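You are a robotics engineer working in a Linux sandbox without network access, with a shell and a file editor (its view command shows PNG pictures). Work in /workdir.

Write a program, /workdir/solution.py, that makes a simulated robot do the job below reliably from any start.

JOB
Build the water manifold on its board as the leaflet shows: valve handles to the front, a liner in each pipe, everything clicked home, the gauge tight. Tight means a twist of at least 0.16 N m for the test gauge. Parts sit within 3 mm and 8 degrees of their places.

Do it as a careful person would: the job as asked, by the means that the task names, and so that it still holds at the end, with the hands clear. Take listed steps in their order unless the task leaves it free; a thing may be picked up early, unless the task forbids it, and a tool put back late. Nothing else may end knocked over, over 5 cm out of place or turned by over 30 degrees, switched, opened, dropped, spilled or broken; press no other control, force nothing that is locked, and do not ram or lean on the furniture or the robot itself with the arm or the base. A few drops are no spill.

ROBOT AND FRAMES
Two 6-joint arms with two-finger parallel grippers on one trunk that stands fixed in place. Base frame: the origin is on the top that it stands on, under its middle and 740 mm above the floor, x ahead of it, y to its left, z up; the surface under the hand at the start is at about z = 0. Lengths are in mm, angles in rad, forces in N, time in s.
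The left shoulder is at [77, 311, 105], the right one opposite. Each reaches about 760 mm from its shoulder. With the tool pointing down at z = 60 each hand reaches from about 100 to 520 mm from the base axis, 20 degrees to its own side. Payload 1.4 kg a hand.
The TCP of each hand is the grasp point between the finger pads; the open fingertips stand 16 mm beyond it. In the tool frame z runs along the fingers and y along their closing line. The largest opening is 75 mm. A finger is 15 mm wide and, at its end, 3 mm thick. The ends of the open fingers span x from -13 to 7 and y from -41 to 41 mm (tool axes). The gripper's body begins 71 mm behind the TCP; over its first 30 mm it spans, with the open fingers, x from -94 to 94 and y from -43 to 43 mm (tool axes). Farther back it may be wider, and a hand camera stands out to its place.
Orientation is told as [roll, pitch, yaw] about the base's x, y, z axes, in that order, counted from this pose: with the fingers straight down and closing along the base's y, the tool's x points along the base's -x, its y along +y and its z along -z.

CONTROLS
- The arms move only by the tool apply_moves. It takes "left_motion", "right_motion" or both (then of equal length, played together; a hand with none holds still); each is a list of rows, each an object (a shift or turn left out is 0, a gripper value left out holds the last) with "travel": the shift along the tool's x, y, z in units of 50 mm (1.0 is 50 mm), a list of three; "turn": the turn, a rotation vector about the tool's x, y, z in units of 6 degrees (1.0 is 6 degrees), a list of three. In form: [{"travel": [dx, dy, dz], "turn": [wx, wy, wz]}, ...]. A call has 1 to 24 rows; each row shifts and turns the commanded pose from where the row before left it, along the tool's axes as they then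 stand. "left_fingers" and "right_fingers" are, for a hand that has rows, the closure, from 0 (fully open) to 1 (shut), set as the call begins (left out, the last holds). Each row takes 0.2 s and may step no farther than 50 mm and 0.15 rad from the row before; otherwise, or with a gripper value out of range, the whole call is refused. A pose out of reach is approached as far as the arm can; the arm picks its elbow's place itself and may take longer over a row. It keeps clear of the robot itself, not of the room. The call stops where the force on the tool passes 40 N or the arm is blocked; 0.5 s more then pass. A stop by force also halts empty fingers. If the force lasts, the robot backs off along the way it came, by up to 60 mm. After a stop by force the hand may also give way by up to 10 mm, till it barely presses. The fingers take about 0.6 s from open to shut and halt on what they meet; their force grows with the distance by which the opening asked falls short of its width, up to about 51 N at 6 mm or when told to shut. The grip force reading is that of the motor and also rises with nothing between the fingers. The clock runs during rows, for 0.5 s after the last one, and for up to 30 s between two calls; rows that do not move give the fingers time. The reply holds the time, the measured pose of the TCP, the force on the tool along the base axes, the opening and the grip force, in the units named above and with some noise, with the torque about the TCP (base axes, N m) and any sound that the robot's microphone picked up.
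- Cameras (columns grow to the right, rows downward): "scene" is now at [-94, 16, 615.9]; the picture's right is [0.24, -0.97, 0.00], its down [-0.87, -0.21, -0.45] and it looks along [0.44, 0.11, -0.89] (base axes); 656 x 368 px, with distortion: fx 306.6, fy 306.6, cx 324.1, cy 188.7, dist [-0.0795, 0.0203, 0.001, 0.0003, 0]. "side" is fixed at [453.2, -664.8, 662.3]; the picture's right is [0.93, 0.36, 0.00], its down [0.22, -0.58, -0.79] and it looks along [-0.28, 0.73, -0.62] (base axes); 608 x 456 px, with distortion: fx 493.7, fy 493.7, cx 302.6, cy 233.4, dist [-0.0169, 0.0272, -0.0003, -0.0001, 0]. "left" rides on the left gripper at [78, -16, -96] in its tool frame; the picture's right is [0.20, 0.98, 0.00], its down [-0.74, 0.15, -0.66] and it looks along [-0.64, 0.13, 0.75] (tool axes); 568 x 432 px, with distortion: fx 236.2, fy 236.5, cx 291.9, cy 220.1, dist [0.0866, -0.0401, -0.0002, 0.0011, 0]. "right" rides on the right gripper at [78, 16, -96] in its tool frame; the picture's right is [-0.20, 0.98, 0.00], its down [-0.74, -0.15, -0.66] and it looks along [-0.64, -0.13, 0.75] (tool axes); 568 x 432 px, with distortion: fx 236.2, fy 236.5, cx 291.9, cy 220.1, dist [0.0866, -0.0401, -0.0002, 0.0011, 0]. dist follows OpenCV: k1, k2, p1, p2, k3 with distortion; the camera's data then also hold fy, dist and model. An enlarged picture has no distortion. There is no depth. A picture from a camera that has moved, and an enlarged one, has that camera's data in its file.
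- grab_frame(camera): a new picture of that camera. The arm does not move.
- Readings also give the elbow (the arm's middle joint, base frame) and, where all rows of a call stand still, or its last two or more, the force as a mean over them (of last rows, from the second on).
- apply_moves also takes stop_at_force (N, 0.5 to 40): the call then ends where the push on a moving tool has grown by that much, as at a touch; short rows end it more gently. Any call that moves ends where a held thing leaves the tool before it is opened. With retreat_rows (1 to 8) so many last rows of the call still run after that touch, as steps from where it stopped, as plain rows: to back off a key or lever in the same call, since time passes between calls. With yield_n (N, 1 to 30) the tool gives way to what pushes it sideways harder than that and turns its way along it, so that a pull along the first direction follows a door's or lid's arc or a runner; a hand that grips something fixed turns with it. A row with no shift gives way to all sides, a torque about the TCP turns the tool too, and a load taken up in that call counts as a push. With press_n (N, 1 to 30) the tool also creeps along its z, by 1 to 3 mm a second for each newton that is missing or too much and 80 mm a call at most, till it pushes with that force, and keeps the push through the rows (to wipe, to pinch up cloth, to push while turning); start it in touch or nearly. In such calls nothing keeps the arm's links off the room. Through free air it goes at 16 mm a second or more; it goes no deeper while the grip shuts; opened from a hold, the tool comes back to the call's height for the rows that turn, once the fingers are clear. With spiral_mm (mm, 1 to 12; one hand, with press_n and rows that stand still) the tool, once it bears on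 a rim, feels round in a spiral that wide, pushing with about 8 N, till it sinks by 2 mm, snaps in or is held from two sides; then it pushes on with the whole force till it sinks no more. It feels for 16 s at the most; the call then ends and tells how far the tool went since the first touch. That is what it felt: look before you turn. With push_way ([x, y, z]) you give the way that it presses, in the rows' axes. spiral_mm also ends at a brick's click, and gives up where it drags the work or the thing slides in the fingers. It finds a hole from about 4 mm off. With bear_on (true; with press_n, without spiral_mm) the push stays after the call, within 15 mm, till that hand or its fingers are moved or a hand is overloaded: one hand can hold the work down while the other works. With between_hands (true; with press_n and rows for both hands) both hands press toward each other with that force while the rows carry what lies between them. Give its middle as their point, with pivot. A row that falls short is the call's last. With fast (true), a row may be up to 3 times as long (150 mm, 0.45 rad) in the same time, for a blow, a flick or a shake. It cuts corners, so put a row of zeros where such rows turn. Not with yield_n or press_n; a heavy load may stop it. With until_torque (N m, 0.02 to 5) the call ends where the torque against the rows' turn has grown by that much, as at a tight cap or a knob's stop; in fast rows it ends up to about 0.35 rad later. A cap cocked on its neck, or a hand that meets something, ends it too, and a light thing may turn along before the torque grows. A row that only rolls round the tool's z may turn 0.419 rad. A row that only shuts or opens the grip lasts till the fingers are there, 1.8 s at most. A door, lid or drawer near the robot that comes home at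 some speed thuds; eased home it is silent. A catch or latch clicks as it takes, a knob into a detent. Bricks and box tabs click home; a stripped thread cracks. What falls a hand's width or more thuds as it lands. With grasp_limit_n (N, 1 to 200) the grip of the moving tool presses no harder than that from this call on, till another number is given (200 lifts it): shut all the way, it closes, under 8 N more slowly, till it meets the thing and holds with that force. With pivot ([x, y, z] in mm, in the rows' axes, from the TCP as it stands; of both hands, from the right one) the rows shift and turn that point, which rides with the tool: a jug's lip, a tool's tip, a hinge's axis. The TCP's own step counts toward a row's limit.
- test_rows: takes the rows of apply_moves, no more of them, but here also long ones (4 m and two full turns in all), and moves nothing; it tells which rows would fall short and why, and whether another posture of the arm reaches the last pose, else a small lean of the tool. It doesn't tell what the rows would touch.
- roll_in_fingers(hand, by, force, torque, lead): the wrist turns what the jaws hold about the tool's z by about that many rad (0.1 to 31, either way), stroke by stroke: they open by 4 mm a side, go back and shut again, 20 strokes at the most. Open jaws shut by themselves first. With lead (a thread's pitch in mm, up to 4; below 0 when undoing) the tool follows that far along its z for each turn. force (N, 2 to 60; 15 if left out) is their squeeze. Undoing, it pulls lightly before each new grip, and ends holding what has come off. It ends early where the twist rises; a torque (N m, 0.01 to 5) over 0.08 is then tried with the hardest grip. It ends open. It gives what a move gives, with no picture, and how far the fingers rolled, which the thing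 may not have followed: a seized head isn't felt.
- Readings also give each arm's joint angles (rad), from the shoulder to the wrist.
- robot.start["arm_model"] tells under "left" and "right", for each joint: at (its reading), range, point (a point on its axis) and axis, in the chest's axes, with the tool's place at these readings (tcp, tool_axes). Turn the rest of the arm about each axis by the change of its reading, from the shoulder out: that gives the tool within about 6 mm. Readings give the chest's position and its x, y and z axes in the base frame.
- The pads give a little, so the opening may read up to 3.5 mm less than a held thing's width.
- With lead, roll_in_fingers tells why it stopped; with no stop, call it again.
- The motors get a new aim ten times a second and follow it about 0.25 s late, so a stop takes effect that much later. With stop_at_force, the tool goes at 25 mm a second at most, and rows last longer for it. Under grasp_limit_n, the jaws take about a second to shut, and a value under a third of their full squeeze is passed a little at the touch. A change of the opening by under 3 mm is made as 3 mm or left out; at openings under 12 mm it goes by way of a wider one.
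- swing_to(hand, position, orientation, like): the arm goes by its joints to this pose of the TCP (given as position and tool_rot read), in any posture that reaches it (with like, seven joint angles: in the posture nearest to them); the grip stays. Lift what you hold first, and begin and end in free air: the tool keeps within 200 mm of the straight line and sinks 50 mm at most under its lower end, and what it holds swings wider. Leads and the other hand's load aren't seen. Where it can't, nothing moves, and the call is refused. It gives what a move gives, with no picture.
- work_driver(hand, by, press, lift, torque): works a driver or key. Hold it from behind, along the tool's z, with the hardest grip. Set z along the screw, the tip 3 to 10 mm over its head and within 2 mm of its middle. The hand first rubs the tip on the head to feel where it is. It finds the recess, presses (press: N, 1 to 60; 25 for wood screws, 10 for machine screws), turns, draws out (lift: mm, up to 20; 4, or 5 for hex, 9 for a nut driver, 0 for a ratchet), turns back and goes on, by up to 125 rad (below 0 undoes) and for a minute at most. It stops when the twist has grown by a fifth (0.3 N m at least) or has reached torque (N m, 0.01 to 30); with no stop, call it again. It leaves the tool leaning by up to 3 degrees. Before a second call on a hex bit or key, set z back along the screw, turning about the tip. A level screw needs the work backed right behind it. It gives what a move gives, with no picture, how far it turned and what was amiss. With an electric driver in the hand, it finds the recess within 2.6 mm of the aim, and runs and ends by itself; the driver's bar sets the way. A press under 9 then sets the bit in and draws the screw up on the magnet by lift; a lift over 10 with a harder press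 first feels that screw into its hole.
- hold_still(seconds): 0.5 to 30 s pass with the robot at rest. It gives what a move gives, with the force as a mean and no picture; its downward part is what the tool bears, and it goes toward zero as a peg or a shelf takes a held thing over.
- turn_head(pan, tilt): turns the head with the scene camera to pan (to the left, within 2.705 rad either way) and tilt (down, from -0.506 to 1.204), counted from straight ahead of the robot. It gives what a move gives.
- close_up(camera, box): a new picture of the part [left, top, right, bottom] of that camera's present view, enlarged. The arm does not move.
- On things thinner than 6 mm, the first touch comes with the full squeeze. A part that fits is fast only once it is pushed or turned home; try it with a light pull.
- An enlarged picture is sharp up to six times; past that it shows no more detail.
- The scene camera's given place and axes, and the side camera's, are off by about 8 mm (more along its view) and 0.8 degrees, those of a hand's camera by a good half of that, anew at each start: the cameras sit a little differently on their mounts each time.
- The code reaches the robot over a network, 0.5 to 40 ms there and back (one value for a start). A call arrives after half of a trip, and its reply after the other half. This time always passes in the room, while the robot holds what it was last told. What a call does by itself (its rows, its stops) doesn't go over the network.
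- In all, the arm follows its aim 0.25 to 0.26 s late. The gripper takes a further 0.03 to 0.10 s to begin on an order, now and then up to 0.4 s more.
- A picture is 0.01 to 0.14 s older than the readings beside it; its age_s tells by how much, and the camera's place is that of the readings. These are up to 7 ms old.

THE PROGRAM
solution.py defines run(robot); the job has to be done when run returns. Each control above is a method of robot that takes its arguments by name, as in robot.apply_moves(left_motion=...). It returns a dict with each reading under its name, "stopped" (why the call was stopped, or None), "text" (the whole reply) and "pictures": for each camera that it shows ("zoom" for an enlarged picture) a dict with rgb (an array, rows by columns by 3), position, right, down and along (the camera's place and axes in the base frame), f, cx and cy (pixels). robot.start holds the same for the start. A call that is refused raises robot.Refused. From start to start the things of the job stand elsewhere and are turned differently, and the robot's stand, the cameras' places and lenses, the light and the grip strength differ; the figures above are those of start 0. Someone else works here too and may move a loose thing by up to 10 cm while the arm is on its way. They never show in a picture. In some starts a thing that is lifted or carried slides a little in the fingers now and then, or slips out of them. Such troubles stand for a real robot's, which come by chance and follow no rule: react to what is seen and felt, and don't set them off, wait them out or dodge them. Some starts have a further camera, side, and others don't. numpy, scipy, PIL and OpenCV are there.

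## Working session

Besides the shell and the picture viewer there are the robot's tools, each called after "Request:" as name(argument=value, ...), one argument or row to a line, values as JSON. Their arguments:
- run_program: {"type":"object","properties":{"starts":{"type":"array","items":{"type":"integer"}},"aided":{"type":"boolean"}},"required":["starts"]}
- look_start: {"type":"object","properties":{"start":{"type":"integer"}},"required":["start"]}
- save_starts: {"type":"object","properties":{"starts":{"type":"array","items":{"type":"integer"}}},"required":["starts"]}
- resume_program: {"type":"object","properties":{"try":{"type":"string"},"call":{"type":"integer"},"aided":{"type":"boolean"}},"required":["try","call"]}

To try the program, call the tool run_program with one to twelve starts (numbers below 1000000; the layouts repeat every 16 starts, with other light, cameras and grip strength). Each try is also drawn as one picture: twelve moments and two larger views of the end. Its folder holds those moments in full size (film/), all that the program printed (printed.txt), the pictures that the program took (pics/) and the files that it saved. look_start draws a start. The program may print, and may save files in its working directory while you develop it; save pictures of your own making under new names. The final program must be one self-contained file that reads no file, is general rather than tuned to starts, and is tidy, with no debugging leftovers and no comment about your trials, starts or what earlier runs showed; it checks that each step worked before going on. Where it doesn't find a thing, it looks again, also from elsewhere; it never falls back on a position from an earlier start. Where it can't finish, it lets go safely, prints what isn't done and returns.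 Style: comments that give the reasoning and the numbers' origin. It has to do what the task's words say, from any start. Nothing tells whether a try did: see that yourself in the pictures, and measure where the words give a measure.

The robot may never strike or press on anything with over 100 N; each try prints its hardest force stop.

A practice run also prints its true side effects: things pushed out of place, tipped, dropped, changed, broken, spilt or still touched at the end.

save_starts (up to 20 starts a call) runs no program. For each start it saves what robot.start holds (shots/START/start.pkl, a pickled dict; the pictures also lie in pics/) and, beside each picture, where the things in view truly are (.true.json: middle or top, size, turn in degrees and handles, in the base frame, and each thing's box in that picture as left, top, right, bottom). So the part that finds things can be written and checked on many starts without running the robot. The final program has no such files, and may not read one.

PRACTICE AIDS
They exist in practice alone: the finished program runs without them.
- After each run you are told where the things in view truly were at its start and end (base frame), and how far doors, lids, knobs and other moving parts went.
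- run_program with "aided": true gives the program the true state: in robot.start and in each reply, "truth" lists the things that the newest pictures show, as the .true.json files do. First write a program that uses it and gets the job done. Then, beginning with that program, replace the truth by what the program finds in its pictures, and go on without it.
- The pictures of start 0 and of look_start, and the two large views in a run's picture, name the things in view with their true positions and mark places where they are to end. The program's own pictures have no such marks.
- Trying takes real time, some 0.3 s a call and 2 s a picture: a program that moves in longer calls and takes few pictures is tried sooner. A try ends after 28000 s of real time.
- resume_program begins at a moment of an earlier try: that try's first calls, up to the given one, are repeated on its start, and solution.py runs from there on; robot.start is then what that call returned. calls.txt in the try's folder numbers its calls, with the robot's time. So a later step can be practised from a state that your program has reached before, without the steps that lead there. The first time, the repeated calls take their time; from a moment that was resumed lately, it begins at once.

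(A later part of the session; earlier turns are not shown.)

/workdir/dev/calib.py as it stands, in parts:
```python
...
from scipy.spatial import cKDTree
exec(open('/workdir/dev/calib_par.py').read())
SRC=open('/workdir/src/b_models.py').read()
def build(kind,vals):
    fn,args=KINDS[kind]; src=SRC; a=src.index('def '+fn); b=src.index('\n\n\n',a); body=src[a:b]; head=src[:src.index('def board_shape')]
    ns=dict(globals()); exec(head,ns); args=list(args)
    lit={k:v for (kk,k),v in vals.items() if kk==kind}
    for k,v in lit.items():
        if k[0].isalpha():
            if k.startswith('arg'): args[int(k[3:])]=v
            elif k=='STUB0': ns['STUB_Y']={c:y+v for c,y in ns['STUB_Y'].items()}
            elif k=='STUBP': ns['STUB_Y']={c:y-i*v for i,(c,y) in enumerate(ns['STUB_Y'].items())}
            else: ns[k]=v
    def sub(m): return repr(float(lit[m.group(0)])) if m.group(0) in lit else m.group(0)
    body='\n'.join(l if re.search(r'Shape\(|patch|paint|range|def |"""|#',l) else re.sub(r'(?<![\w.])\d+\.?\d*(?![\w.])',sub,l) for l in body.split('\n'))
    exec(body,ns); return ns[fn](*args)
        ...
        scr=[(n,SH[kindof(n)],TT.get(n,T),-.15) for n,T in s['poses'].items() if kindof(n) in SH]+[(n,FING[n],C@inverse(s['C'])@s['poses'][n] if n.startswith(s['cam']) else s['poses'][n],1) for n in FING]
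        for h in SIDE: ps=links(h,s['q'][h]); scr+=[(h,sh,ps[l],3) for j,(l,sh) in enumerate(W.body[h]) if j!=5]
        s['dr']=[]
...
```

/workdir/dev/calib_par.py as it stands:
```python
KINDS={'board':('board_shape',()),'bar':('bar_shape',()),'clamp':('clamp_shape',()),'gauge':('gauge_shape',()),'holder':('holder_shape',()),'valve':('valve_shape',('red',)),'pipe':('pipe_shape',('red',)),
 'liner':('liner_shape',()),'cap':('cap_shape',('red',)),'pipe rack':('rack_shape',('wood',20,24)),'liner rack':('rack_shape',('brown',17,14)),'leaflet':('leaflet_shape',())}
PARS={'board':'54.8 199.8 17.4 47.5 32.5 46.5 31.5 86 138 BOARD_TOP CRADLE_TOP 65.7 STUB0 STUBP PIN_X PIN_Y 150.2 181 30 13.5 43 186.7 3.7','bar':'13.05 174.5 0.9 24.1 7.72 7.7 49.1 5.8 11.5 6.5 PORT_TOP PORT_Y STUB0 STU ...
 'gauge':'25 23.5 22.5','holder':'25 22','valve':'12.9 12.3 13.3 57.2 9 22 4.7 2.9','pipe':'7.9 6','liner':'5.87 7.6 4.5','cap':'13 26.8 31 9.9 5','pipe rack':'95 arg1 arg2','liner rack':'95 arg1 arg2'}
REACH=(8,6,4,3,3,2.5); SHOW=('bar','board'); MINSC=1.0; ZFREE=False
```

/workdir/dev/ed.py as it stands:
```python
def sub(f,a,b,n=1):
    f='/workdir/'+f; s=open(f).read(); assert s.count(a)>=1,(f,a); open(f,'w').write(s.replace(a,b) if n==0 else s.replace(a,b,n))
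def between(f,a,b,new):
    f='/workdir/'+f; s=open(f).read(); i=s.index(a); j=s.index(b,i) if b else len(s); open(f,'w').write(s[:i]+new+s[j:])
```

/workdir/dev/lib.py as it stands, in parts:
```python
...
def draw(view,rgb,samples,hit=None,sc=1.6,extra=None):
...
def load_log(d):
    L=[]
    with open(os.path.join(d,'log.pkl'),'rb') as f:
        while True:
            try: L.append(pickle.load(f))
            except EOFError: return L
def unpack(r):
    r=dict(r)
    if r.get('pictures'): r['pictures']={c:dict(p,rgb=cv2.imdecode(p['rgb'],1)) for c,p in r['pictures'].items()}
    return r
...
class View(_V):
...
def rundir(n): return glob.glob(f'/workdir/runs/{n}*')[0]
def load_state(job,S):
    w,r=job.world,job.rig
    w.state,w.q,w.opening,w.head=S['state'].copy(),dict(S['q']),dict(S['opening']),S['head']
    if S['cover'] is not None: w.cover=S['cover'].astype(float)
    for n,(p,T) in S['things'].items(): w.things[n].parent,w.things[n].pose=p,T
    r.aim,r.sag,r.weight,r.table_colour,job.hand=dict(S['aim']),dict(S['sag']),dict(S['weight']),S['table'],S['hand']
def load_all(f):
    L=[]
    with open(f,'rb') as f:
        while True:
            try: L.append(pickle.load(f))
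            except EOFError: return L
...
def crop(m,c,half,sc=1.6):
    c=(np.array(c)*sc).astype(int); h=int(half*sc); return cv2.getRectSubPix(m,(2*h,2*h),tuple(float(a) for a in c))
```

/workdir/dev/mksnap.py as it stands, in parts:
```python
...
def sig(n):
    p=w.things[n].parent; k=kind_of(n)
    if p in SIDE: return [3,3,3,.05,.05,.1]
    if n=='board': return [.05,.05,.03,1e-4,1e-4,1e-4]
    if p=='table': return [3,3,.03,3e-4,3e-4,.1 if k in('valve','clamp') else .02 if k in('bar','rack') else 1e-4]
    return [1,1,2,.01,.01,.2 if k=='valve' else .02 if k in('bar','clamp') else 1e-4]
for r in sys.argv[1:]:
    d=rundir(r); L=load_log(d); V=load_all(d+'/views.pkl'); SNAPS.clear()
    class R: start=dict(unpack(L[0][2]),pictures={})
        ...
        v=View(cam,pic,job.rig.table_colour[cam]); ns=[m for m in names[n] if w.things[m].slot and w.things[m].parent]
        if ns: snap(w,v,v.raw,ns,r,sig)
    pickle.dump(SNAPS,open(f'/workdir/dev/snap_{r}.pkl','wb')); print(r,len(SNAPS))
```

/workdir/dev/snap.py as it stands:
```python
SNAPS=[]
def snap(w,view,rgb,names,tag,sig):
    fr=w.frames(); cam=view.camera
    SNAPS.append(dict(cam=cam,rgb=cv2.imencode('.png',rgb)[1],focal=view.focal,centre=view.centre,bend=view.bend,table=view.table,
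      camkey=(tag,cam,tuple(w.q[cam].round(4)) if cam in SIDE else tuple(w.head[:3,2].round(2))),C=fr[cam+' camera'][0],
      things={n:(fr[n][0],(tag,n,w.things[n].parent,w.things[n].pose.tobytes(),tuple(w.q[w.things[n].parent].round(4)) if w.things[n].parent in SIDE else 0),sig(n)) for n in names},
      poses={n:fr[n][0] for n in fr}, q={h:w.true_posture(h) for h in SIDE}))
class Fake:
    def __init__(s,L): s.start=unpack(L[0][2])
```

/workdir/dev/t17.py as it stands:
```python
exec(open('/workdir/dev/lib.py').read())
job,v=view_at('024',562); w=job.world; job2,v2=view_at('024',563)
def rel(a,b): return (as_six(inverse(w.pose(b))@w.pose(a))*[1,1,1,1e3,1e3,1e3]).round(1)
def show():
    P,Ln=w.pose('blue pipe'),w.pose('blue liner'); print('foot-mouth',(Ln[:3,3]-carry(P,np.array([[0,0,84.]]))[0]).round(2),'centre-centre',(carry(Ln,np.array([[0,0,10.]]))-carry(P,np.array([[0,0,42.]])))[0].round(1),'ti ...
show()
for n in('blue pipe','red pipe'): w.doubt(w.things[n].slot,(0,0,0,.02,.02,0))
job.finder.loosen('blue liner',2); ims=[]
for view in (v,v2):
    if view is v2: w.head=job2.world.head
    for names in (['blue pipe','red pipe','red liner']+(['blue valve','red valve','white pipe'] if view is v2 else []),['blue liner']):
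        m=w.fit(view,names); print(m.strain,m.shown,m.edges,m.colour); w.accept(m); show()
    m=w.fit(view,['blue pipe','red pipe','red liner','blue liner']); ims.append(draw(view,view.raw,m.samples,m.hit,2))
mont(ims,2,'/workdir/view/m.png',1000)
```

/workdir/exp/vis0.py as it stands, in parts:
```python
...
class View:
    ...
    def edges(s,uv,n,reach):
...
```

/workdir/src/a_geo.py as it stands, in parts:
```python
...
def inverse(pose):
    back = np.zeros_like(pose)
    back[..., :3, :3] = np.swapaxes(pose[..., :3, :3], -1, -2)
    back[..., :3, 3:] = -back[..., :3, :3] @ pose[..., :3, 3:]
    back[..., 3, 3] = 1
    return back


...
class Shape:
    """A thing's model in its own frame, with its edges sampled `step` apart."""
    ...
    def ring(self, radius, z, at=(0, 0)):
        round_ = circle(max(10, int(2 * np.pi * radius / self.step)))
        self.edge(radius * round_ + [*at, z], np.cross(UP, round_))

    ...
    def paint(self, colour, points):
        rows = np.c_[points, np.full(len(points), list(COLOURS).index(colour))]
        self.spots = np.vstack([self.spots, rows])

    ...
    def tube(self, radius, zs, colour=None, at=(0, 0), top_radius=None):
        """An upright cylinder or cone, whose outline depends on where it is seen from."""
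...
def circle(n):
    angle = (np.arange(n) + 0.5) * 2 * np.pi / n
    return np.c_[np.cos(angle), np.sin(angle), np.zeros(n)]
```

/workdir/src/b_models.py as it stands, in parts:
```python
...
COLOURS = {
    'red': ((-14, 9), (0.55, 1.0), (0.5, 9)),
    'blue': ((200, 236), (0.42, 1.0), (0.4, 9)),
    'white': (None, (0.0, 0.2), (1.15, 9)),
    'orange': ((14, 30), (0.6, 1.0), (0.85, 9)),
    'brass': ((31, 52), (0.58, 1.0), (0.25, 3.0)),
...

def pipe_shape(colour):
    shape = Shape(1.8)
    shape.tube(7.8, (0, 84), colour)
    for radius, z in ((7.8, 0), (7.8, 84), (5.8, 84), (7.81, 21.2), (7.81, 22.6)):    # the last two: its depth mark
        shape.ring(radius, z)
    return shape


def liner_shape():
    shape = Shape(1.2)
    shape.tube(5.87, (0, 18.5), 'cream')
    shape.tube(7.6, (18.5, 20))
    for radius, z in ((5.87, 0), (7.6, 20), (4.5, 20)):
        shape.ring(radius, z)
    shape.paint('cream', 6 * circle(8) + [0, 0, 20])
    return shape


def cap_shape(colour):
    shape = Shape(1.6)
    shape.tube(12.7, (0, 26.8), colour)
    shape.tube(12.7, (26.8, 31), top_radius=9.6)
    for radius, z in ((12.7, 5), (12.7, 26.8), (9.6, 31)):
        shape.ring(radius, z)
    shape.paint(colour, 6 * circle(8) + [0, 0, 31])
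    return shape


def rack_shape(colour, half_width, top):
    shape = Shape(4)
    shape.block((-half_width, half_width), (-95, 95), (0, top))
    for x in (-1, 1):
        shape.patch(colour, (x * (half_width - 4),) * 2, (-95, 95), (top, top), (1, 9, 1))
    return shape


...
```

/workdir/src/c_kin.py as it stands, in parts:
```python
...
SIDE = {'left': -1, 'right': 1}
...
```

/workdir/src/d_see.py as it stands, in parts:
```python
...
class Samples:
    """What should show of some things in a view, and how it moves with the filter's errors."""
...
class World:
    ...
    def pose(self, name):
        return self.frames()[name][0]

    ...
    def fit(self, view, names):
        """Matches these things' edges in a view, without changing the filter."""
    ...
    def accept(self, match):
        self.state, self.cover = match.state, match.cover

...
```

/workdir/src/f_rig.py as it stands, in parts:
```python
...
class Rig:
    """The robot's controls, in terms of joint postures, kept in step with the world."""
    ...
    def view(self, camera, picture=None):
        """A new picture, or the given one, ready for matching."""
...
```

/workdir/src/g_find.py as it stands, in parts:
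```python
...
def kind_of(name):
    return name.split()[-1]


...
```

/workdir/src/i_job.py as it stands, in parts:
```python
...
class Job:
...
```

View /workdir/view/m.png

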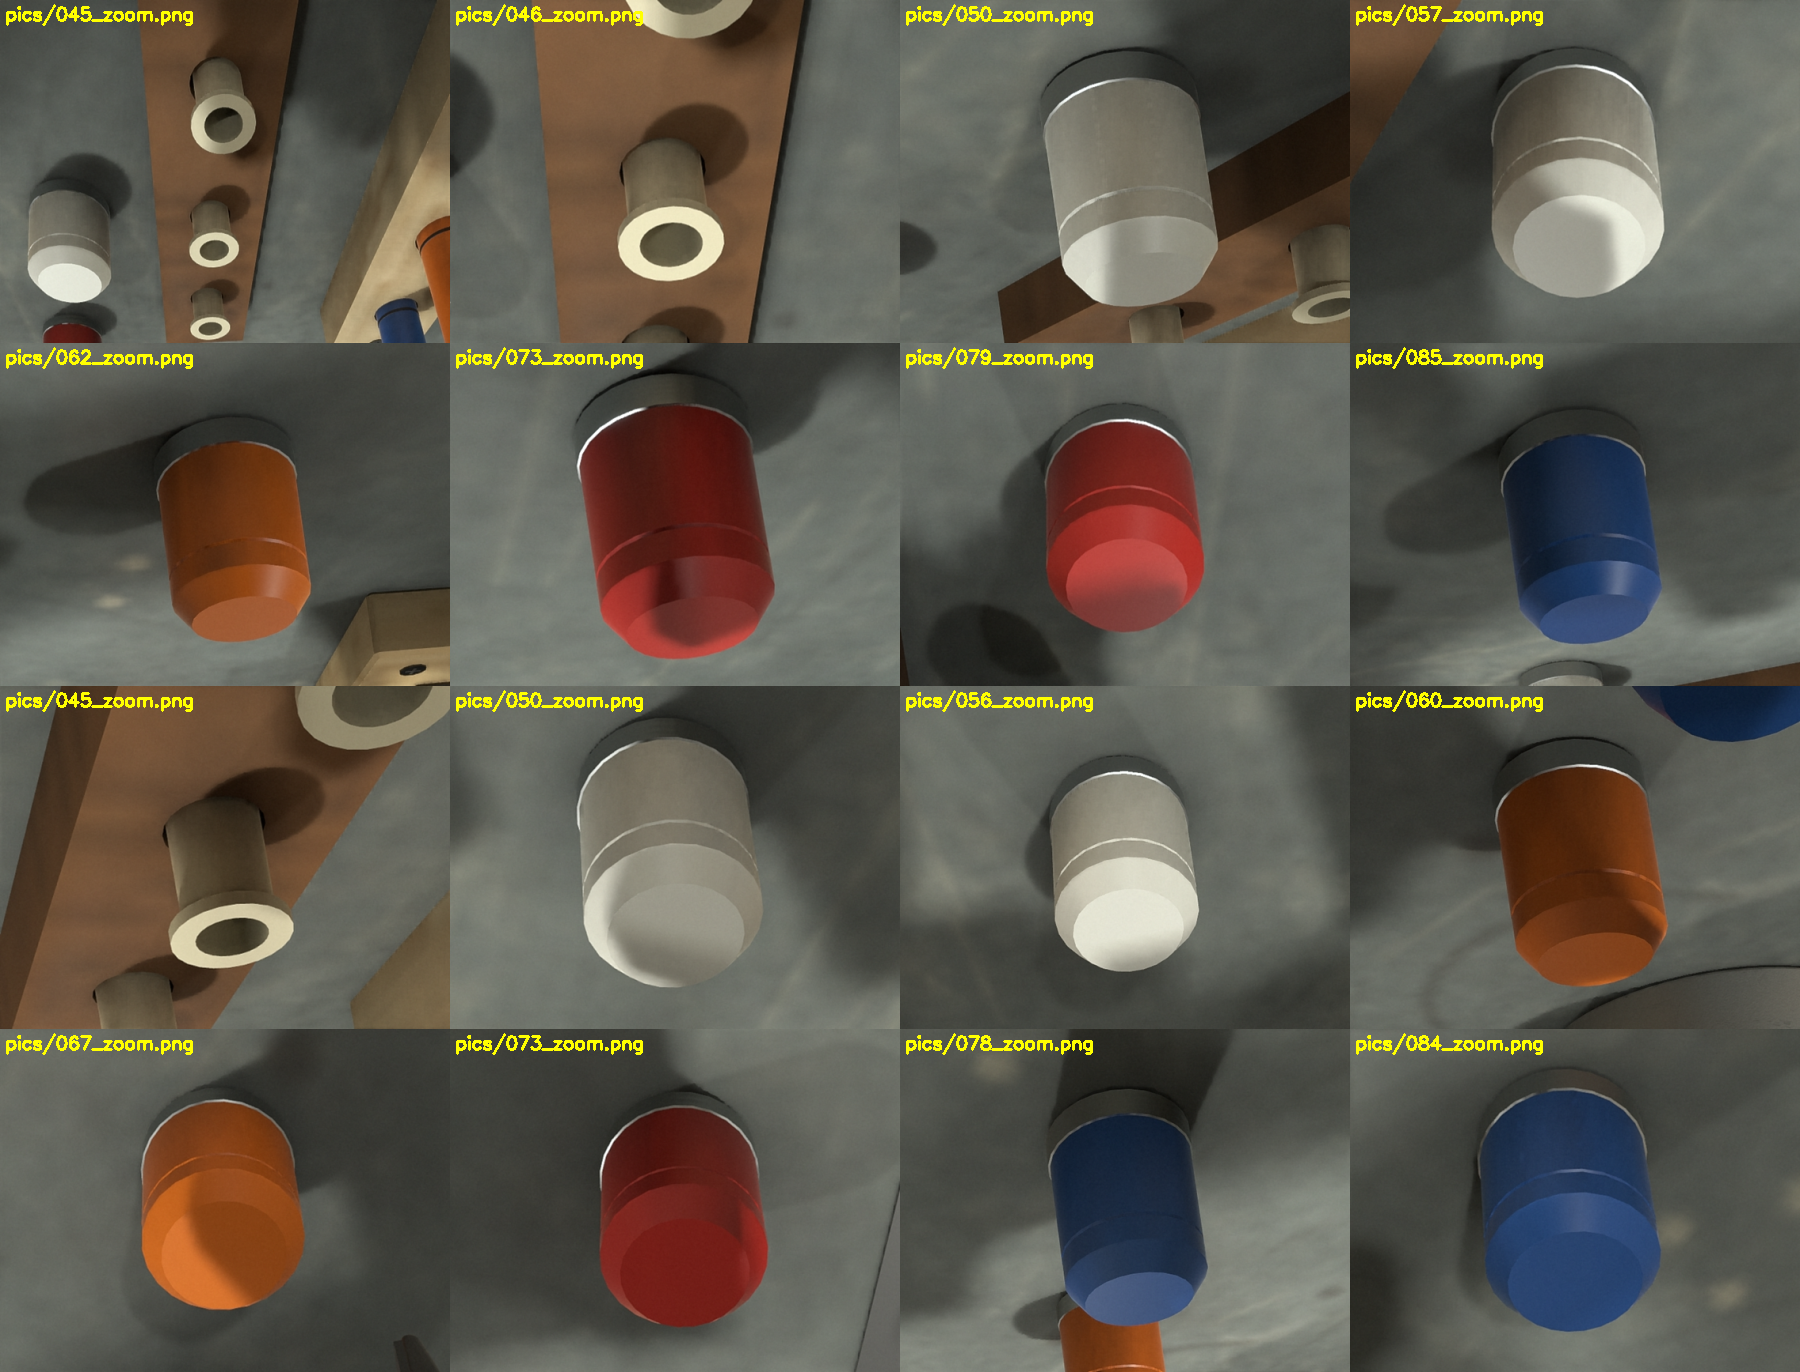

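```bash
cd /workdir; export OMP_NUM_THREADS=1; python3 - <<'EOF'
exec(open('dev/ed.py').read())
between('src/b_models.py','def pipe_shape','def rack_shape','''def pipe_shape(colour):
    shape = Shape(1.8)
    shape.tube(7.95, (0, 83.3), colour)
    shape.tube(7.95, (83.3, 84), top_radius=7.3)
    for radius, z in ((7.95, 0.7), (7.3, 84), (6.4, 84), (7.95, 21.4), (7.95, 22.8)):    # the last two: its depth mark
        shape.ring(radius, z)
    return shape


def liner_shape():
    shape = Shape(1.2)
    shape.tube(5.1, (0, 0.9), top_radius=5.87)
    shape.tube(5.87, (0.9, 18.5), 'cream')
    shape.tube(7.6, (18.5, 20))
    for radius, z in ((5.1, 0), (7.6, 18.5), (7.6, 20), (4.5, 20)):
        shape.ring(radius, z)
    shape.paint('cream', 6 * circle(8) + [0, 0, 20])
    return shape


def cap_shape(colour):
    shape = Shape(1.6)
    shape.tube(13.1, (0, 5))
    shape.tube(12.7, (5, 26.8), colour)
    shape.tube(12.7, (26.8, 31), top_radius=9.6)
    for radius, z in ((13.1, 0), (12.7, 5), (12.7, 26.8), (9.6, 31)):
        shape.ring(radius, z)
    shape.paint(colour, 6 * circle(8) + [0, 0, 31])
    return shape


''')
sub('dev/mksnap.py',"    return [1,1,2,.01,.01,","    if 'rack' in p: return [.03,.03,.02,1e-3,1e-3,1e-4] if r.endswith(('6','025')) else [1,1,.02,.02,.02,1e-4]\n    if k=='pipe': return [.5,.5,.5,.025,.025,1e-4]\n    return [1,1,2,.01,.01,")
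sub('dev/mksnap.py',"        if ns: snap(w,v,v.raw,ns,r,sig)","""        if ns:
            snap(w,v,v.raw,ns,r,sig)
            for m in ns:
                p=w.things[m].parent
                if 'rack' in p: T,key,sg=SNAPS[-1]['things'][m]; SNAPS[-1]['things'][m]=(RK.setdefault((r,p),w.pose(p))@w.things[m].pose,key,sg)""")
sub('dev/mksnap.py',"for r in sys.argv[1:]:","RK={}\nfor r in sys.argv[1:]:")
between('dev/calib_par.py',"PARS=",None,"""PARS={'valve':'12.9 12.3 13.3 57.2 9.2 66','pipe':'7.95 7.3 6.4 21.4 22.8 84','liner':'5.87 7.6 4.5 18.5 5.1 20','cap':'13.1 12.7 26.8 31 9.6 5','pipe rack':'95 arg1 arg2','liner rack':'95 arg1 arg2','gauge':'24.8 23.3 22.5 45'}
REACH=(6,4,3,3,2.5,2,2); SHOW=('pipe','liner','cap','valve'); MINSC=3.0; ZFREE=False
""")
EOF
python3 dev/mksnap.py 026_start1 026_start6 025 024 && time python3 dev/calib.py dev/snap_026_start6.pkl dev/snap_026_start1.pkl dev/snap_025.pkl dev/snap_024.pkl; grep -n "orange cap" runs/026_start1/out.txt | cut -c1-250 | tail -12
```

```text
026_start1 28
026_start6 26
025 20
024 2
valve hit 0.91 12.9->12.98(0.03) 12.3->12.20(0.06) 13.3->13.29(0.02) 57.2->55.82(0.35) 9.2->9.23(0.02) 66->64.62(0.35)
     2:0.0 3:1.0 4:0.7 5:1.0 6:1.0 7:0.8 8:1.0 9:1.0 10:1.0 11:0.0 12:0.9 13:0.1 14:0.6
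pipe hit 0.66 7.95->7.81(0.01) 7.3->7.89(0.18) 6.4->6.40(3.00) 21.4->21.40(3.00) 22.8->22.80(3.00) 84->83.30(0.00)
     0:0.7 1:0.7 2:0.2 3:0.5 5:0.6 6:0.6 7:0.6 8:0.7
liner hit 0.72 5.87->5.86(0.02) 7.6->7.62(0.02) 4.5->4.49(0.02) 18.5->18.06(0.05) 5.1->5.10(3.00) 20->19.62(0.04)
     2:0.7 3:0.7 4:0.6 5:0.8 7:0.6 8:0.7 9:0.8
cap hit 0.89 13.1->12.66(0.02) 12.7->12.52(0.01) 26.8->26.14(0.03) 31->30.23(0.03) 9.6->9.54(0.01) 5->4.54(0.03)
     0:0.9 1:0.9 2:0.9 3:1.0 4:0.9 5:1.0 6:0.8 7:0.9 8:0.9 9:0.8
pipe rack hit 0.25 95->94.71(0.08) arg1->19.99(0.03) arg2->24.09(0.04)
liner rack hit 0.61 95->95.17(0.08) arg1->17.09(0.02) arg2->13.82(0.04)
gauge hit 0.96 24.8->24.97(0.06) 23.3->24.01(1.22) 22.5->22.41(0.06) 45->45.19(1.21)
10: 22   62    fit right strain 7.3 board 8/75/50; bar 17/83/70; pipe rack 55/91/75; liner rack 63/60/83; red pipe 81/83/72; red liner 75/28/16; blue pipe 51/85/49; blue liner 74/24/18; blue cap 100/71/77; white pipe 65/71/17; white liner 74/29/25; w
11: 22   62    fit right strain 6.7 bar 17/84/70; pipe rack 55/91/75; liner rack 63/64/77; red pipe 81/84/69; blue pipe 51/85/49; blue cap 100/71/77; white pipe 65/70/17; white cap 100/88/48; orange pipe 82/93/71; orange cap 56/76/27
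45: 47   98 tour orange cap 45 15
46: 50  104    fit right strain 2.8 board 58/80/84; bar 65/67/28; pipe rack 61/93/79; liner rack 79/78/89; red pipe 64/80/59; blue pipe 80/83/55; blue cap 100/63/74; white pipe 17/41/80; orange pipe 78/82/53; orange cap 100/85/49
47: 50  104    fit right strain 3.1 board 58/81/84; bar 65/67/27; pipe rack 61/92/80; liner rack 80/75/88; red pipe 65/80/59; blue pipe 80/83/55; blue cap 100/67/71; orange pipe 79/83/53; orange cap 100/86/50
48: 50  104    fit right strain 0.8 orange cap 100/86/50
49: 51  104    fit right strain 3.8 orange cap 100/46/70
50: 51  104 tour orange cap 15 180
51: 55  112    fit right strain 1.4 board 16/67/91; blue cap 100/80/82; orange cap 100/85/40
52: 55  112    fit right strain 0.7 orange cap 100/88/40
53: 55  112    fit right strain 0.6 orange cap 100/88/40
67:KeyError: 'orange cap'
real	0m18.968s
user	0m17.952s
sys	0m0.457s
```

```bash
cd /workdir; export OMP_NUM_THREADS=1; cat dev/cd.py; cat > dev/t18.py <<'EOF'
exec(open('/workdir/dev/lib.py').read())
A={}
for r in sys.argv[1:]:
    d=rundir(r); L=load_log(d); V=load_all(d+'/views.pkl')
    class R: start=dict(unpack(L[0][2]),pictures={})
    job=Job(R); w=job.world; last={}; names={}
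    for kind,n,cam,S in V:
        if kind=='after': last[n]=(cam,S); names.setdefault(n,set()).update(S['names'])
    for n,(cam,S) in last.items():
        if 'i' not in S: continue
        load_state(job,S); pics=unpack(L[S['i']][2]).get('pictures') or {}; pic=pics.get('zoom') or pics.get(cam)
        if pic is None: continue
        v=View(cam,pic,job.rig.table_colour[cam]); ns=[m for m in names[n] if w.things[m].slot and w.things[m].parent]
        if not ns: continue
        s=Samples(w,v,ns,w.state); hsv=cv2.cvtColor(v.rgb,cv2.COLOR_RGB2HSV); px=np.rint(s.spots).astype(int); val=hsv[px[:,1],px[:,0]]; val[val[:,0]>300,0]-=360
        for c,o,x in zip(s.colours,s.spot_owner,val): A.setdefault((list(COLOURS)[c],kind_of(ns[o])),[]).append(x)
for k,x in sorted(A.items()):
    x=np.array(x); print('%-18s n%5d'%(' '.join(k),len(x)),*[np.percentile(x[:,i],[5,15,50,85,95]).round(2 if i else 0) for i in range(3)],COLOURS[k[0]])
EOF
python3 dev/t18.py 026_start1 026_start6 025 022 021
```

```text
exec(open('/workdir/dev/lib.py').read())
D=pickle.load(open('/workdir/dev/calib_draw.pkl','rb')); ims=[]
class O: pass
for i in map(int,sys.argv[1:]):
    rgb,dr,cam=D[i]; o=O(); o.pixels=np.vstack([d[0] for d in dr]); ims.append(draw(None,cv2.imdecode(rgb,1),o,np.concatenate([d[1] for d in dr])))
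mont(ims,2,'/workdir/view/m.png',900)
black bar          n  116 [11. 14. 18. 22. 26.] [0.07 0.15 0.33 0.46 0.54] [0.62 0.7  0.83 1.16 1.44] (None, (0.0, 0.3), (0.0, 0.7))
black board        n  172 [-44. -23.  30. 265. 283.] [0.01 0.02 0.04 0.09 0.23] [0.26 0.29 0.55 0.66 0.75] (None, (0.0, 0.3), (0.0, 0.7))
black clamp        n  500 [-16.  20. 200. 227. 242.] [0.01 0.02 0.05 0.06 0.13] [0.2  0.32 0.46 0.61 0.88] (None, (0.0, 0.3), (0.0, 0.7))
blue board         n  150 [221. 222. 223. 227. 234.] [0.18 0.32 0.52 0.56 0.63] [1.29 1.34 1.44 1.54 1.6 ] ((200, 236), (0.42, 1.0), (0.4, 9))
blue cap           n  223 [217. 218. 220. 222. 224.] [0.27 0.47 0.64 0.72 0.75] [0.4  0.48 0.76 1.08 1.16] ((200, 236), (0.42, 1.0), (0.4, 9))
blue pipe          n 1470 [ 35. 219. 220. 224. 234.] [0.11 0.23 0.49 0.67 0.71] [0.51 0.6  0.85 1.2  1.36] ((200, 236), (0.42, 1.0), (0.4, 9))
blue valve         n  465 [219. 220. 221. 225. 230.] [0.27 0.44 0.6  0.69 0.74] [0.56 0.8  1.06 1.33 1.55] ((200, 236), (0.42, 1.0), (0.4, 9))
brass bar          n  304 [23. 32. 38. 40. 42.] [0.28 0.44 0.59 0.74 0.81] [0.47 0.54 0.77 1.   1.27] ((31, 52), (0.58, 1.0), (0.25, 3.0))
brass valve        n 1132 [20. 30. 37. 41. 44.] [0.17 0.32 0.59 0.79 0.85] [0.41 0.55 0.74 0.94 1.14] ((31, 52), (0.58, 1.0), (0.25, 3.0))
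brown rack         n  504 [22. 23. 25. 27. 28.] [0.35 0.41 0.46 0.52 0.55] [0.54 0.59 0.84 1.07 1.17] ((8, 28), (0.35, 0.7), (0.35, 1.5))
copper bar         n  282 [15. 18. 21. 25. 29.] [0.08 0.25 0.55 0.77 0.82] [0.61 0.71 0.85 1.05 1.26] ((12, 29), (0.55, 1.0), (0.3, 9))
cream liner        n  548 [30. 34. 42. 56. 65.] [0.03 0.06 0.16 0.29 0.38] [0.43 0.64 0.96 1.97 2.14] ((25, 65), (0.08, 0.35), (1.1, 9))
orange board       n  107 [20. 21. 22. 22. 23.] [0.54 0.59 0.64 0.66 0.7 ] [1.2  1.64 1.82 1.99 2.02] ((14, 30), (0.6, 1.0), (0.85, 9))
orange cap         n  171 [15. 19. 21. 23. 24.] [0.29 0.52 0.74 0.83 0.87] [0.61 0.71 1.2  1.52 2.22] ((14, 30), (0.6, 1.0), (0.85, 9))
orange pipe        n  940 [19. 20. 22. 23. 25.] [0.26 0.39 0.74 0.82 0.84] [0.81 0.97 1.27 1.56 1.68] ((14, 30), (0.6, 1.0), (0.85, 9))
orange valve       n  415 [20. 21. 23. 24. 25.] [0.38 0.62 0.75 0.79 0.84] [0.92 1.14 1.36 1.58 1.7 ] ((14, 30), (0.6, 1.0), (0.85, 9))
red board          n  144 [ 1.  1.  3. 10. 13.] [0.47 0.52 0.59 0.65 0.66] [1.35 1.39 1.5  1.6  1.66] ((-14, 9), (0.55, 1.0), (0.5, 9))
red cap            n  291 [-2. -0.  2.  3.  5.] [0.23 0.39 0.63 0.76 0.78] [0.58 0.68 1.06 1.74 1.86] ((-14, 9), (0.55, 1.0), (0.5, 9))
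red pipe           n 1826 [-1.  2.  3.  9. 19.] [0.16 0.29 0.66 0.76 0.78] [0.53 0.71 0.93 1.2  1.37] ((-14, 9), (0.55, 1.0), (0.5, 9))
red valve          n  986 [-1.  1.  3.  7. 13.] [0.27 0.5  0.62 0.72 0.78] [0.71 0.86 1.16 1.43 1.6 ] ((-14, 9), (0.55, 1.0), (0.5, 9))
white cap          n  353 [-14.  22.  47. 227. 246.] [0.01 0.01 0.03 0.08 0.14] [0.62 0.84 1.26 2.05 2.38] (None, (0.0, 0.2), (1.15, 9))
white gauge        n  660 [-11. 175. 198. 202. 210.] [0.02 0.04 0.05 0.06 0.11] [1.47 1.73 2.13 2.33 2.41] (None, (0.0, 0.2), (1.15, 9))
white pipe         n  982 [ 13.  23.  35.  73. 200.] [0.01 0.02 0.07 0.17 0.24] [0.75 0.96 1.2  1.53 1.67] (None, (0.0, 0.2), (1.15, 9))
white valve        n  434 [ 21.  37.  57. 161. 193.] [0.01 0.02 0.03 0.09 0.2 ] [0.93 1.12 1.4  1.65 1.96] (None, (0.0, 0.2), (1.15, 9))
wood board         n  263 [33. 34. 36. 37. 38.] [0.25 0.28 0.31 0.34 0.36] [0.88 1.09 1.35 1.81 1.89] ((22, 44), (0.22, 0.55), (0.8, 9))
wood rack          n  499 [30. 32. 35. 40. 40.] [0.21 0.23 0.26 0.32 0.38] [0.78 1.12 1.66 1.94 2.07] ((22, 44), (0.22, 0.55), (0.8, 9))
```

```bash
cd /workdir; export OMP_NUM_THREADS=1; python3 dev/cd.py 0 1 2 5; 
```

```text
(no output)
```

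View /workdir/view/m.png

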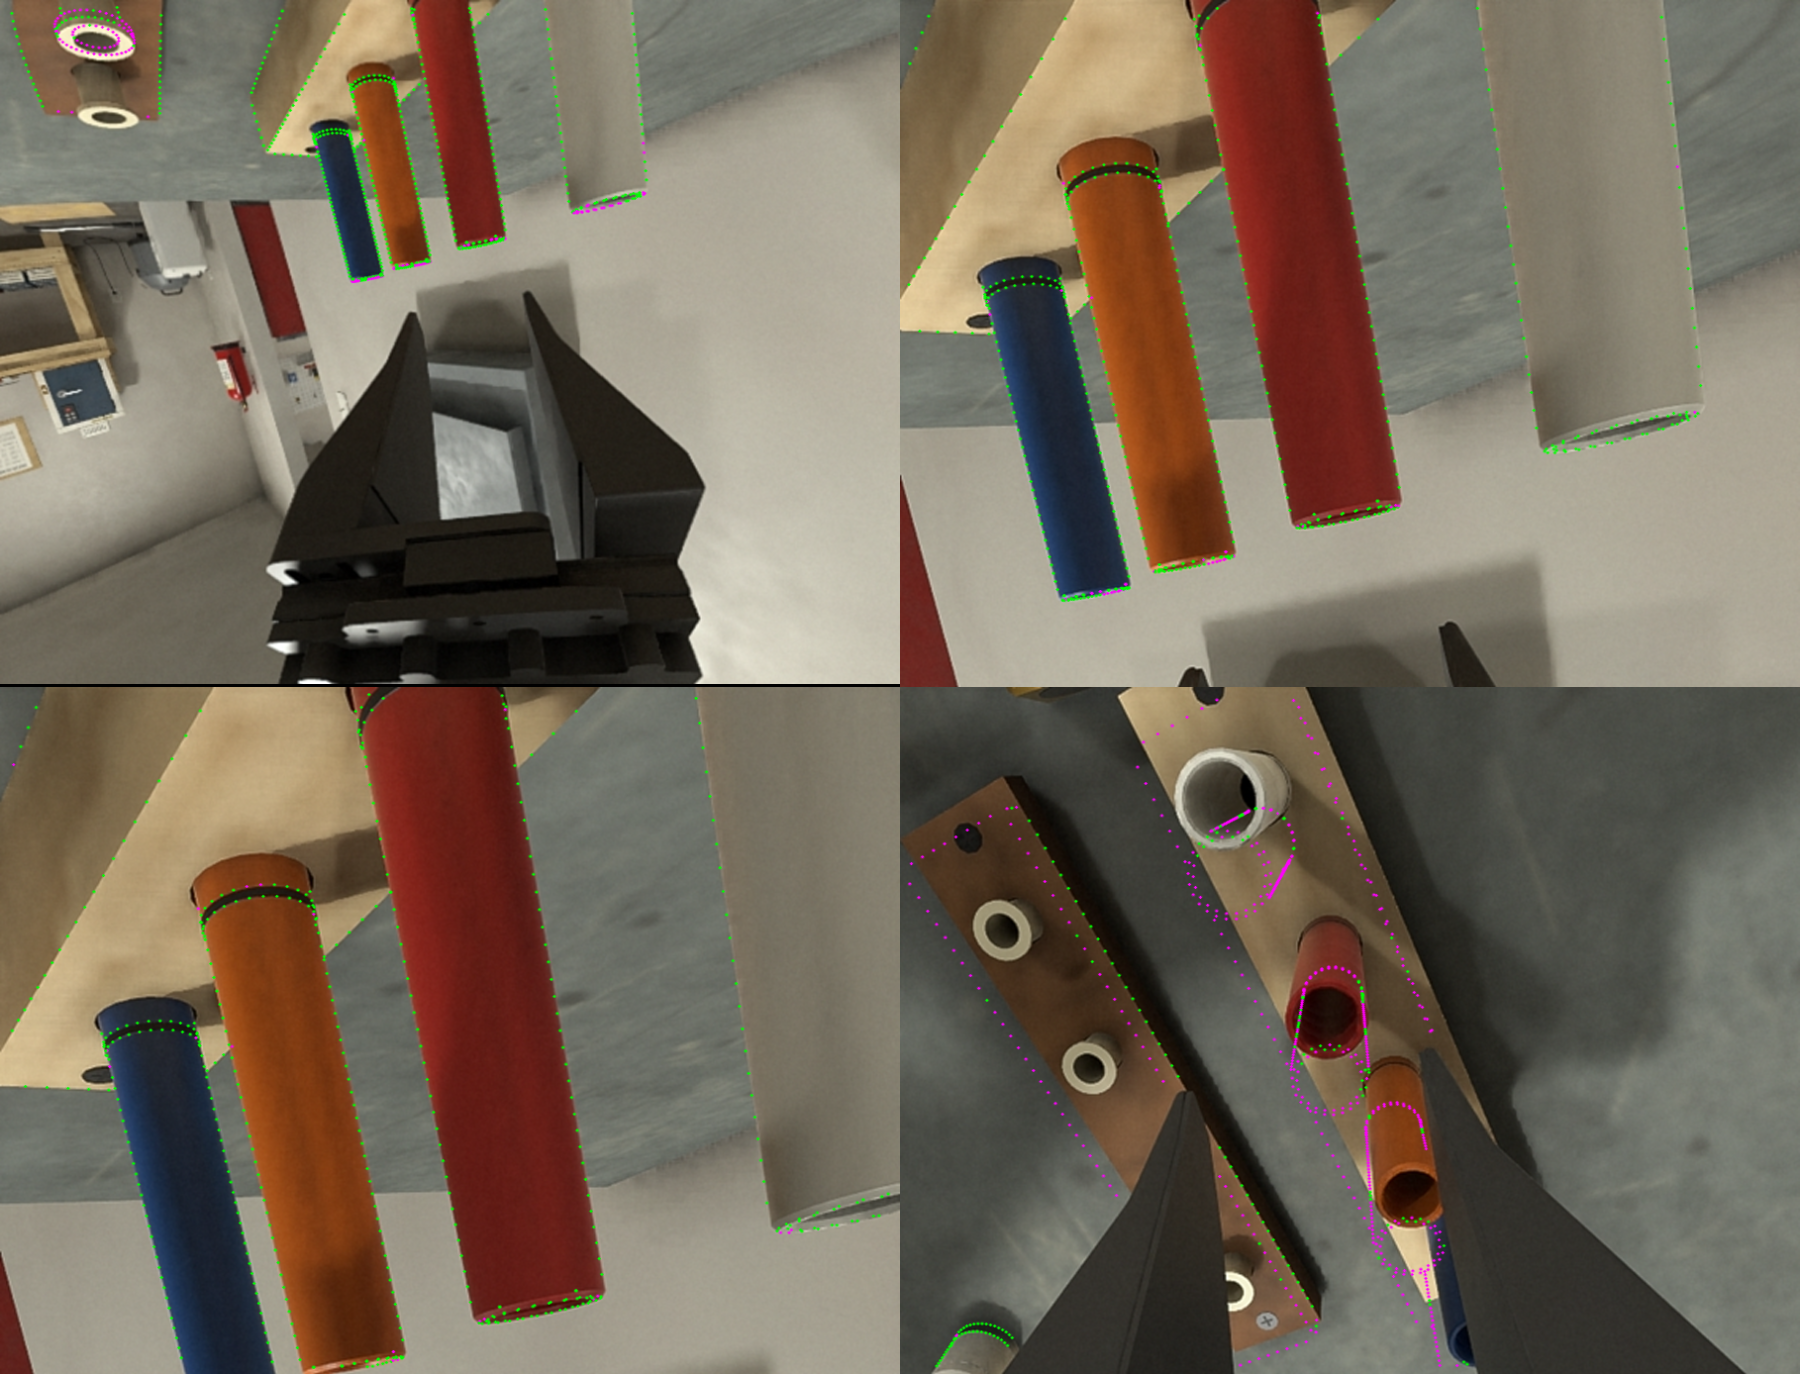

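```bash
cd /workdir; export OMP_NUM_THREADS=1; python3 - <<'EOF'
exec(open('dev/ed.py').read())
between('src/b_models.py','def pipe_shape','def liner_shape','''def pipe_shape(colour):
    shape, radius, top = Shape(1.8), 7.85, 84
    shape.tube(radius, (0, top - 0.7), colour)
    shape.tube(radius, (top - 0.7, top), top_radius=7.25)
    shape.ring(7.25, top)
    shape.ring(6.4, top)
    for z in (0.7, 21.4, 22.8):     # its foot and its depth mark
        shape.ring(radius, z)
    return shape


''')
sub('dev/calib.py',"Shape\\(|patch","patch")
sub('dev/calib.py',"patch|paint|range|def |\"\"\"|#","patch|paint|range|def |\"\"\"")
between('dev/mksnap.py',"        if ns:\n","    pickle.dump(SNAPS","""        for rack in ('pipe rack','liner rack'):
            mine=[m for m in ns if rack in (m,w.things[m].parent)]
            if len(mine)<3: continue
            snap(w,v,v.raw,mine,r,sig); s=SNAPS[-1]; A=inverse(w.pose(rack)); s['C']=A@s['C']; s['camkey']+=(rack,); s['poses']={k:A@T for k,T in s['poses'].items()}
            s['things']={m:(np.eye(4),key,[.03,.03,.02,1e-4,1e-4,1e-4]) if m==rack else (w.things[m].pose,key,sg) for m,(T,key,sg) in s['things'].items()}; s['q']={h:Rig.PARKED for h in SIDE}; s['nobody']=1
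        ns=[m for m in ns if 'rack' not in m and 'rack' not in w.things[m].parent]
        if ns: snap(w,v,v.raw,ns,r,sig)
""")
sub('dev/calib.py',"        for h in SIDE: ps=","        for h in (() if s.get('nobody') else SIDE): ps=")
between('dev/calib_par.py',"PARS=","REACH","""PARS={'valve':'12.9 12.3 13.3 57.2 9.2 66','pipe':'7.85 7.25 6.4 21.4 22.8 84','liner':'5.87 7.6 4.5 18.5 20','cap':'13.1 12.7 26.8 31 9.6 5','pipe rack':'95 arg1 arg2','liner rack':'95 arg1 arg2','gauge':'24.8 22.5'}
""")
EOF
python3 dev/mksnap.py 026_start1 026_start6 025 024 && python3 dev/calib.py dev/snap_026_start6.pkl;  python3 dev/calib.py dev/snap_026_start1.pkl; python3 dev/calib.py dev/snap_025.pkl dev/snap_024.pkl
```

```text
026_start1 36
026_start6 32
025 22
024 2
valve hit 0.00 12.9->12.42(0.13) 12.3->11.99(0.15) 13.3->13.06(0.21) 57.2->56.72(0.42) 9.2->6.34(1.23) 66->64.11(0.39)
     
pipe hit 0.95 7.85->7.78(0.01) 7.25->7.54(0.03) 6.4->6.15(0.03) 21.4->21.26(0.09) 22.8->22.81(0.09) 84->83.71(0.13)
     0:1.0 1:1.0 2:0.8 3:1.0 4:0.9 5:0.9 7:0.9 8:0.9
liner hit 0.96 5.87->5.75(0.07) 7.6->7.60(0.05) 4.5->4.52(0.05) 18.5->18.34(0.48) 20->19.87(0.47)
     2:0.9 3:0.9 4:0.5 5:1.0 7:0.9 8:1.0 9:1.0
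cap hit 0.92 13.1->12.59(0.02) 12.7->12.43(0.01) 26.8->26.25(0.06) 31->30.31(0.06) 9.6->9.46(0.02) 5->4.55(0.07)
     0:0.9 1:1.0 2:1.0 3:1.0 4:1.0 5:1.0 6:0.8 7:0.9 8:0.9 9:0.9
pipe rack hit 1.00 95->95.11(0.08) arg1->20.03(0.03) arg2->23.87(0.08)
liner rack hit 1.00 95->95.00(3.00) arg1->17.00(0.10) arg2->14.17(0.31)
gauge hit 0.00 24.8->24.80(3.00) 22.5->22.50(3.00)
valve hit 0.00 12.9->12.90(3.00) 12.3->12.30(3.00) 13.3->13.30(3.00) 57.2->57.20(3.00) 9.2->9.20(3.00) 66->66.00(3.00)
     
pipe hit 0.89 7.85->7.82(0.06) 7.25->7.55(0.06) 6.4->6.24(0.05) 21.4->21.26(0.22) 22.8->22.81(0.23) 84->83.74(0.68)
     0:1.0 1:1.0 2:1.0 3:1.0 4:0.7 5:0.8 7:0.7 8:0.9
liner hit 0.00 5.87->5.87(3.00) 7.6->7.60(3.00) 4.5->4.50(3.00) 18.5->18.50(3.00) 20->20.00(3.00)
     
cap hit 0.87 13.1->12.67(0.03) 12.7->12.55(0.02) 26.8->26.18(0.05) 31->30.25(0.05) 9.6->9.55(0.02) 5->4.59(0.05)
     0:0.9 1:0.9 2:1.0 3:1.0 4:0.9 5:1.0 6:0.8 7:0.9 8:0.9 9:0.8
pipe rack hit 0.99 95->95.22(0.72) arg1->20.02(0.15) arg2->23.90(0.19)
liner rack hit 0.00 95->95.00(3.00) arg1->17.00(3.00) arg2->14.00(3.00)
gauge hit 0.00 24.8->24.80(3.00) 22.5->22.50(3.00)
valve hit 0.93 12.9->12.87(0.03) 12.3->12.28(0.05) 13.3->13.11(0.02) 57.2->57.00(0.81) 9.2->9.09(0.03) 66->65.71(0.81)
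     2:1.0 3:1.0 4:0.9 5:0.9 6:1.0 7:0.7 8:1.0 9:0.9 10:1.0 11:0.0 12:1.0 13:0.8 14:0.3
pipe hit 0.66 7.85->7.67(0.01) 7.25->7.07(0.04) 6.4->6.27(0.04) 21.4->21.73(0.55) 22.8->22.83(0.55) 84->83.22(0.55)
     0:0.7 1:0.6 2:0.4 3:0.9 4:0.6 5:0.6 7:0.7 8:0.9
liner hit 0.96 5.87->5.85(0.02) 7.6->7.62(0.02) 4.5->4.48(0.02) 18.5->18.00(0.11) 20->19.54(0.11)
     2:1.0 3:1.0 4:0.9 5:1.0 7:0.9 8:1.0 9:1.0
cap hit 0.84 13.1->12.54(0.09) 12.7->12.78(0.06) 26.8->26.94(0.20) 31->31.09(0.21) 9.6->9.77(0.06) 5->4.95(0.17)
     0:0.7 1:0.7 2:1.0 3:1.0 4:1.0 6:0.6 7:1.0 8:1.0 9:0.6
pipe rack hit 0.00 95->95.00(3.00) arg1->20.00(3.00) arg2->24.00(3.00)
liner rack hit 0.93 95->95.07(0.11) arg1->17.01(0.05) arg2->13.78(0.10)
gauge hit 0.90 24.8->24.63(0.05) 22.5->22.14(0.06)
```

```bash
cd /workdir; export OMP_NUM_THREADS=1; python3 - <<'EOF'
exec(open('dev/ed.py').read())
between('src/b_models.py','def pipe_shape','def rack_shape','''def pipe_shape(colour):
    shape, radius, top = Shape(1.8), 7.8, 83.8
    shape.tube(radius, (0, top - 0.6), colour)
    shape.tube(radius, (top - 0.6, top), top_radius=7.3)
    shape.ring(7.3, top)
    shape.ring(6.25, top)
    for z in (0.6, 21.3, 22.8):     # its foot and its depth mark
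        shape.ring(radius, z)
    return shape


def liner_shape():
    shape = Shape(1.2)
    shape.tube(5.1, (0, 1), top_radius=5.85)
    shape.tube(5.85, (1, 18.1), 'cream')
    shape.tube(7.6, (18.1, 19.6))
    for radius, z in ((5.1, 0), (5.85, 1), (7.6, 18.1), (7.6, 19.6), (4.5, 19.6)):
        shape.ring(radius, z)
    shape.paint('cream', 6 * circle(8) + [0, 0, 19.6])
    return shape


def cap_shape(colour):
    shape = Shape(1.6)
    shape.tube(12.65, (0, 4.6))
    shape.tube(12.5, (4.6, 26.2), colour)
    shape.tube(12.5, (26.2, 30.3), top_radius=9.5)
    for radius, z in ((12.65, 0), (12.5, 4.6), (12.5, 26.2), (9.5, 30.3)):
        shape.ring(radius, z)
    shape.paint(colour, 6 * circle(8) + [0, 0, 30.3])
    return shape


''')
sub('src/b_models.py',"(0.6, 1.0), (0.85, 9)","(0.6, 1.0), (0.65, 9)")
sub('src/b_models.py',"((25, 65), (0.08, 0.35), (1.1, 9))","((25, 65), (0.12, 0.45), (0.55, 9))")
s=open('dev/t17.py').read().replace("m=w.fit(view,names); print(m.strain,m.shown,m.edges,m.colour); w.accept(m); show()","m=w.fit(view,names); print('%.1f'%m.strain,*['%s %d/%d/%d'%(n,100*m.shown[n],100*m.edges[n],100*m.colour[n]) for n in names]); m.state is None or w.accept(m); show()")
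s=s.replace("ims.append(draw(view,view.raw,m.samples,m.hit,2))","ims.append(crop(draw(view,view.raw,m.samples,m.hit,3.3),(290,230) if view is v else (330,220),150,3.3))")
open('dev/t17.py','w').write(s)
EOF
python3 dev/t17.py
```

```text
foot-mouth [-2.07  0.88  4.23] centre-centre [-1.8  0.8 56.2] tilt [ 0.3 -0.1] [ 0.3 -0.1] sd [0.56 0.69 0.4 ]
2.2 blue pipe 32/79/82 red pipe 31/95/62 red liner 47/95/93
foot-mouth [-2.3   0.01  4.03] centre-centre [-1.8  0.4 56. ] tilt [ 0.3 -0.2] [0.6 0.6] sd [1.43 2.41 2.06]
1.8 blue liner 74/87/64
foot-mouth [-3.21 -0.45  3.11] centre-centre [-2.4  0.3 55.1] tilt [2.4 2.1] [0.6 0.6] sd [0.32 0.38 0.25]
6.1 blue pipe 62/91/65 red pipe 60/85/71 red liner 63/93/94 blue valve 50/80/66 red valve 74/81/81 white pipe 60/81/97
foot-mouth [-2.94 -0.08  2.83] centre-centre [-2.2  0.7 54.8] tilt [2.2 2.1] [0.5 0.5] sd [0.27 0.33 0.21]
3.4 blue liner 19/93/75
foot-mouth [-3.75 -1.12  3.38] centre-centre [-3.1 -0.4 55.4] tilt [2.  1.9] [0.5 0.5] sd [0.14 0.14 0.15]
```

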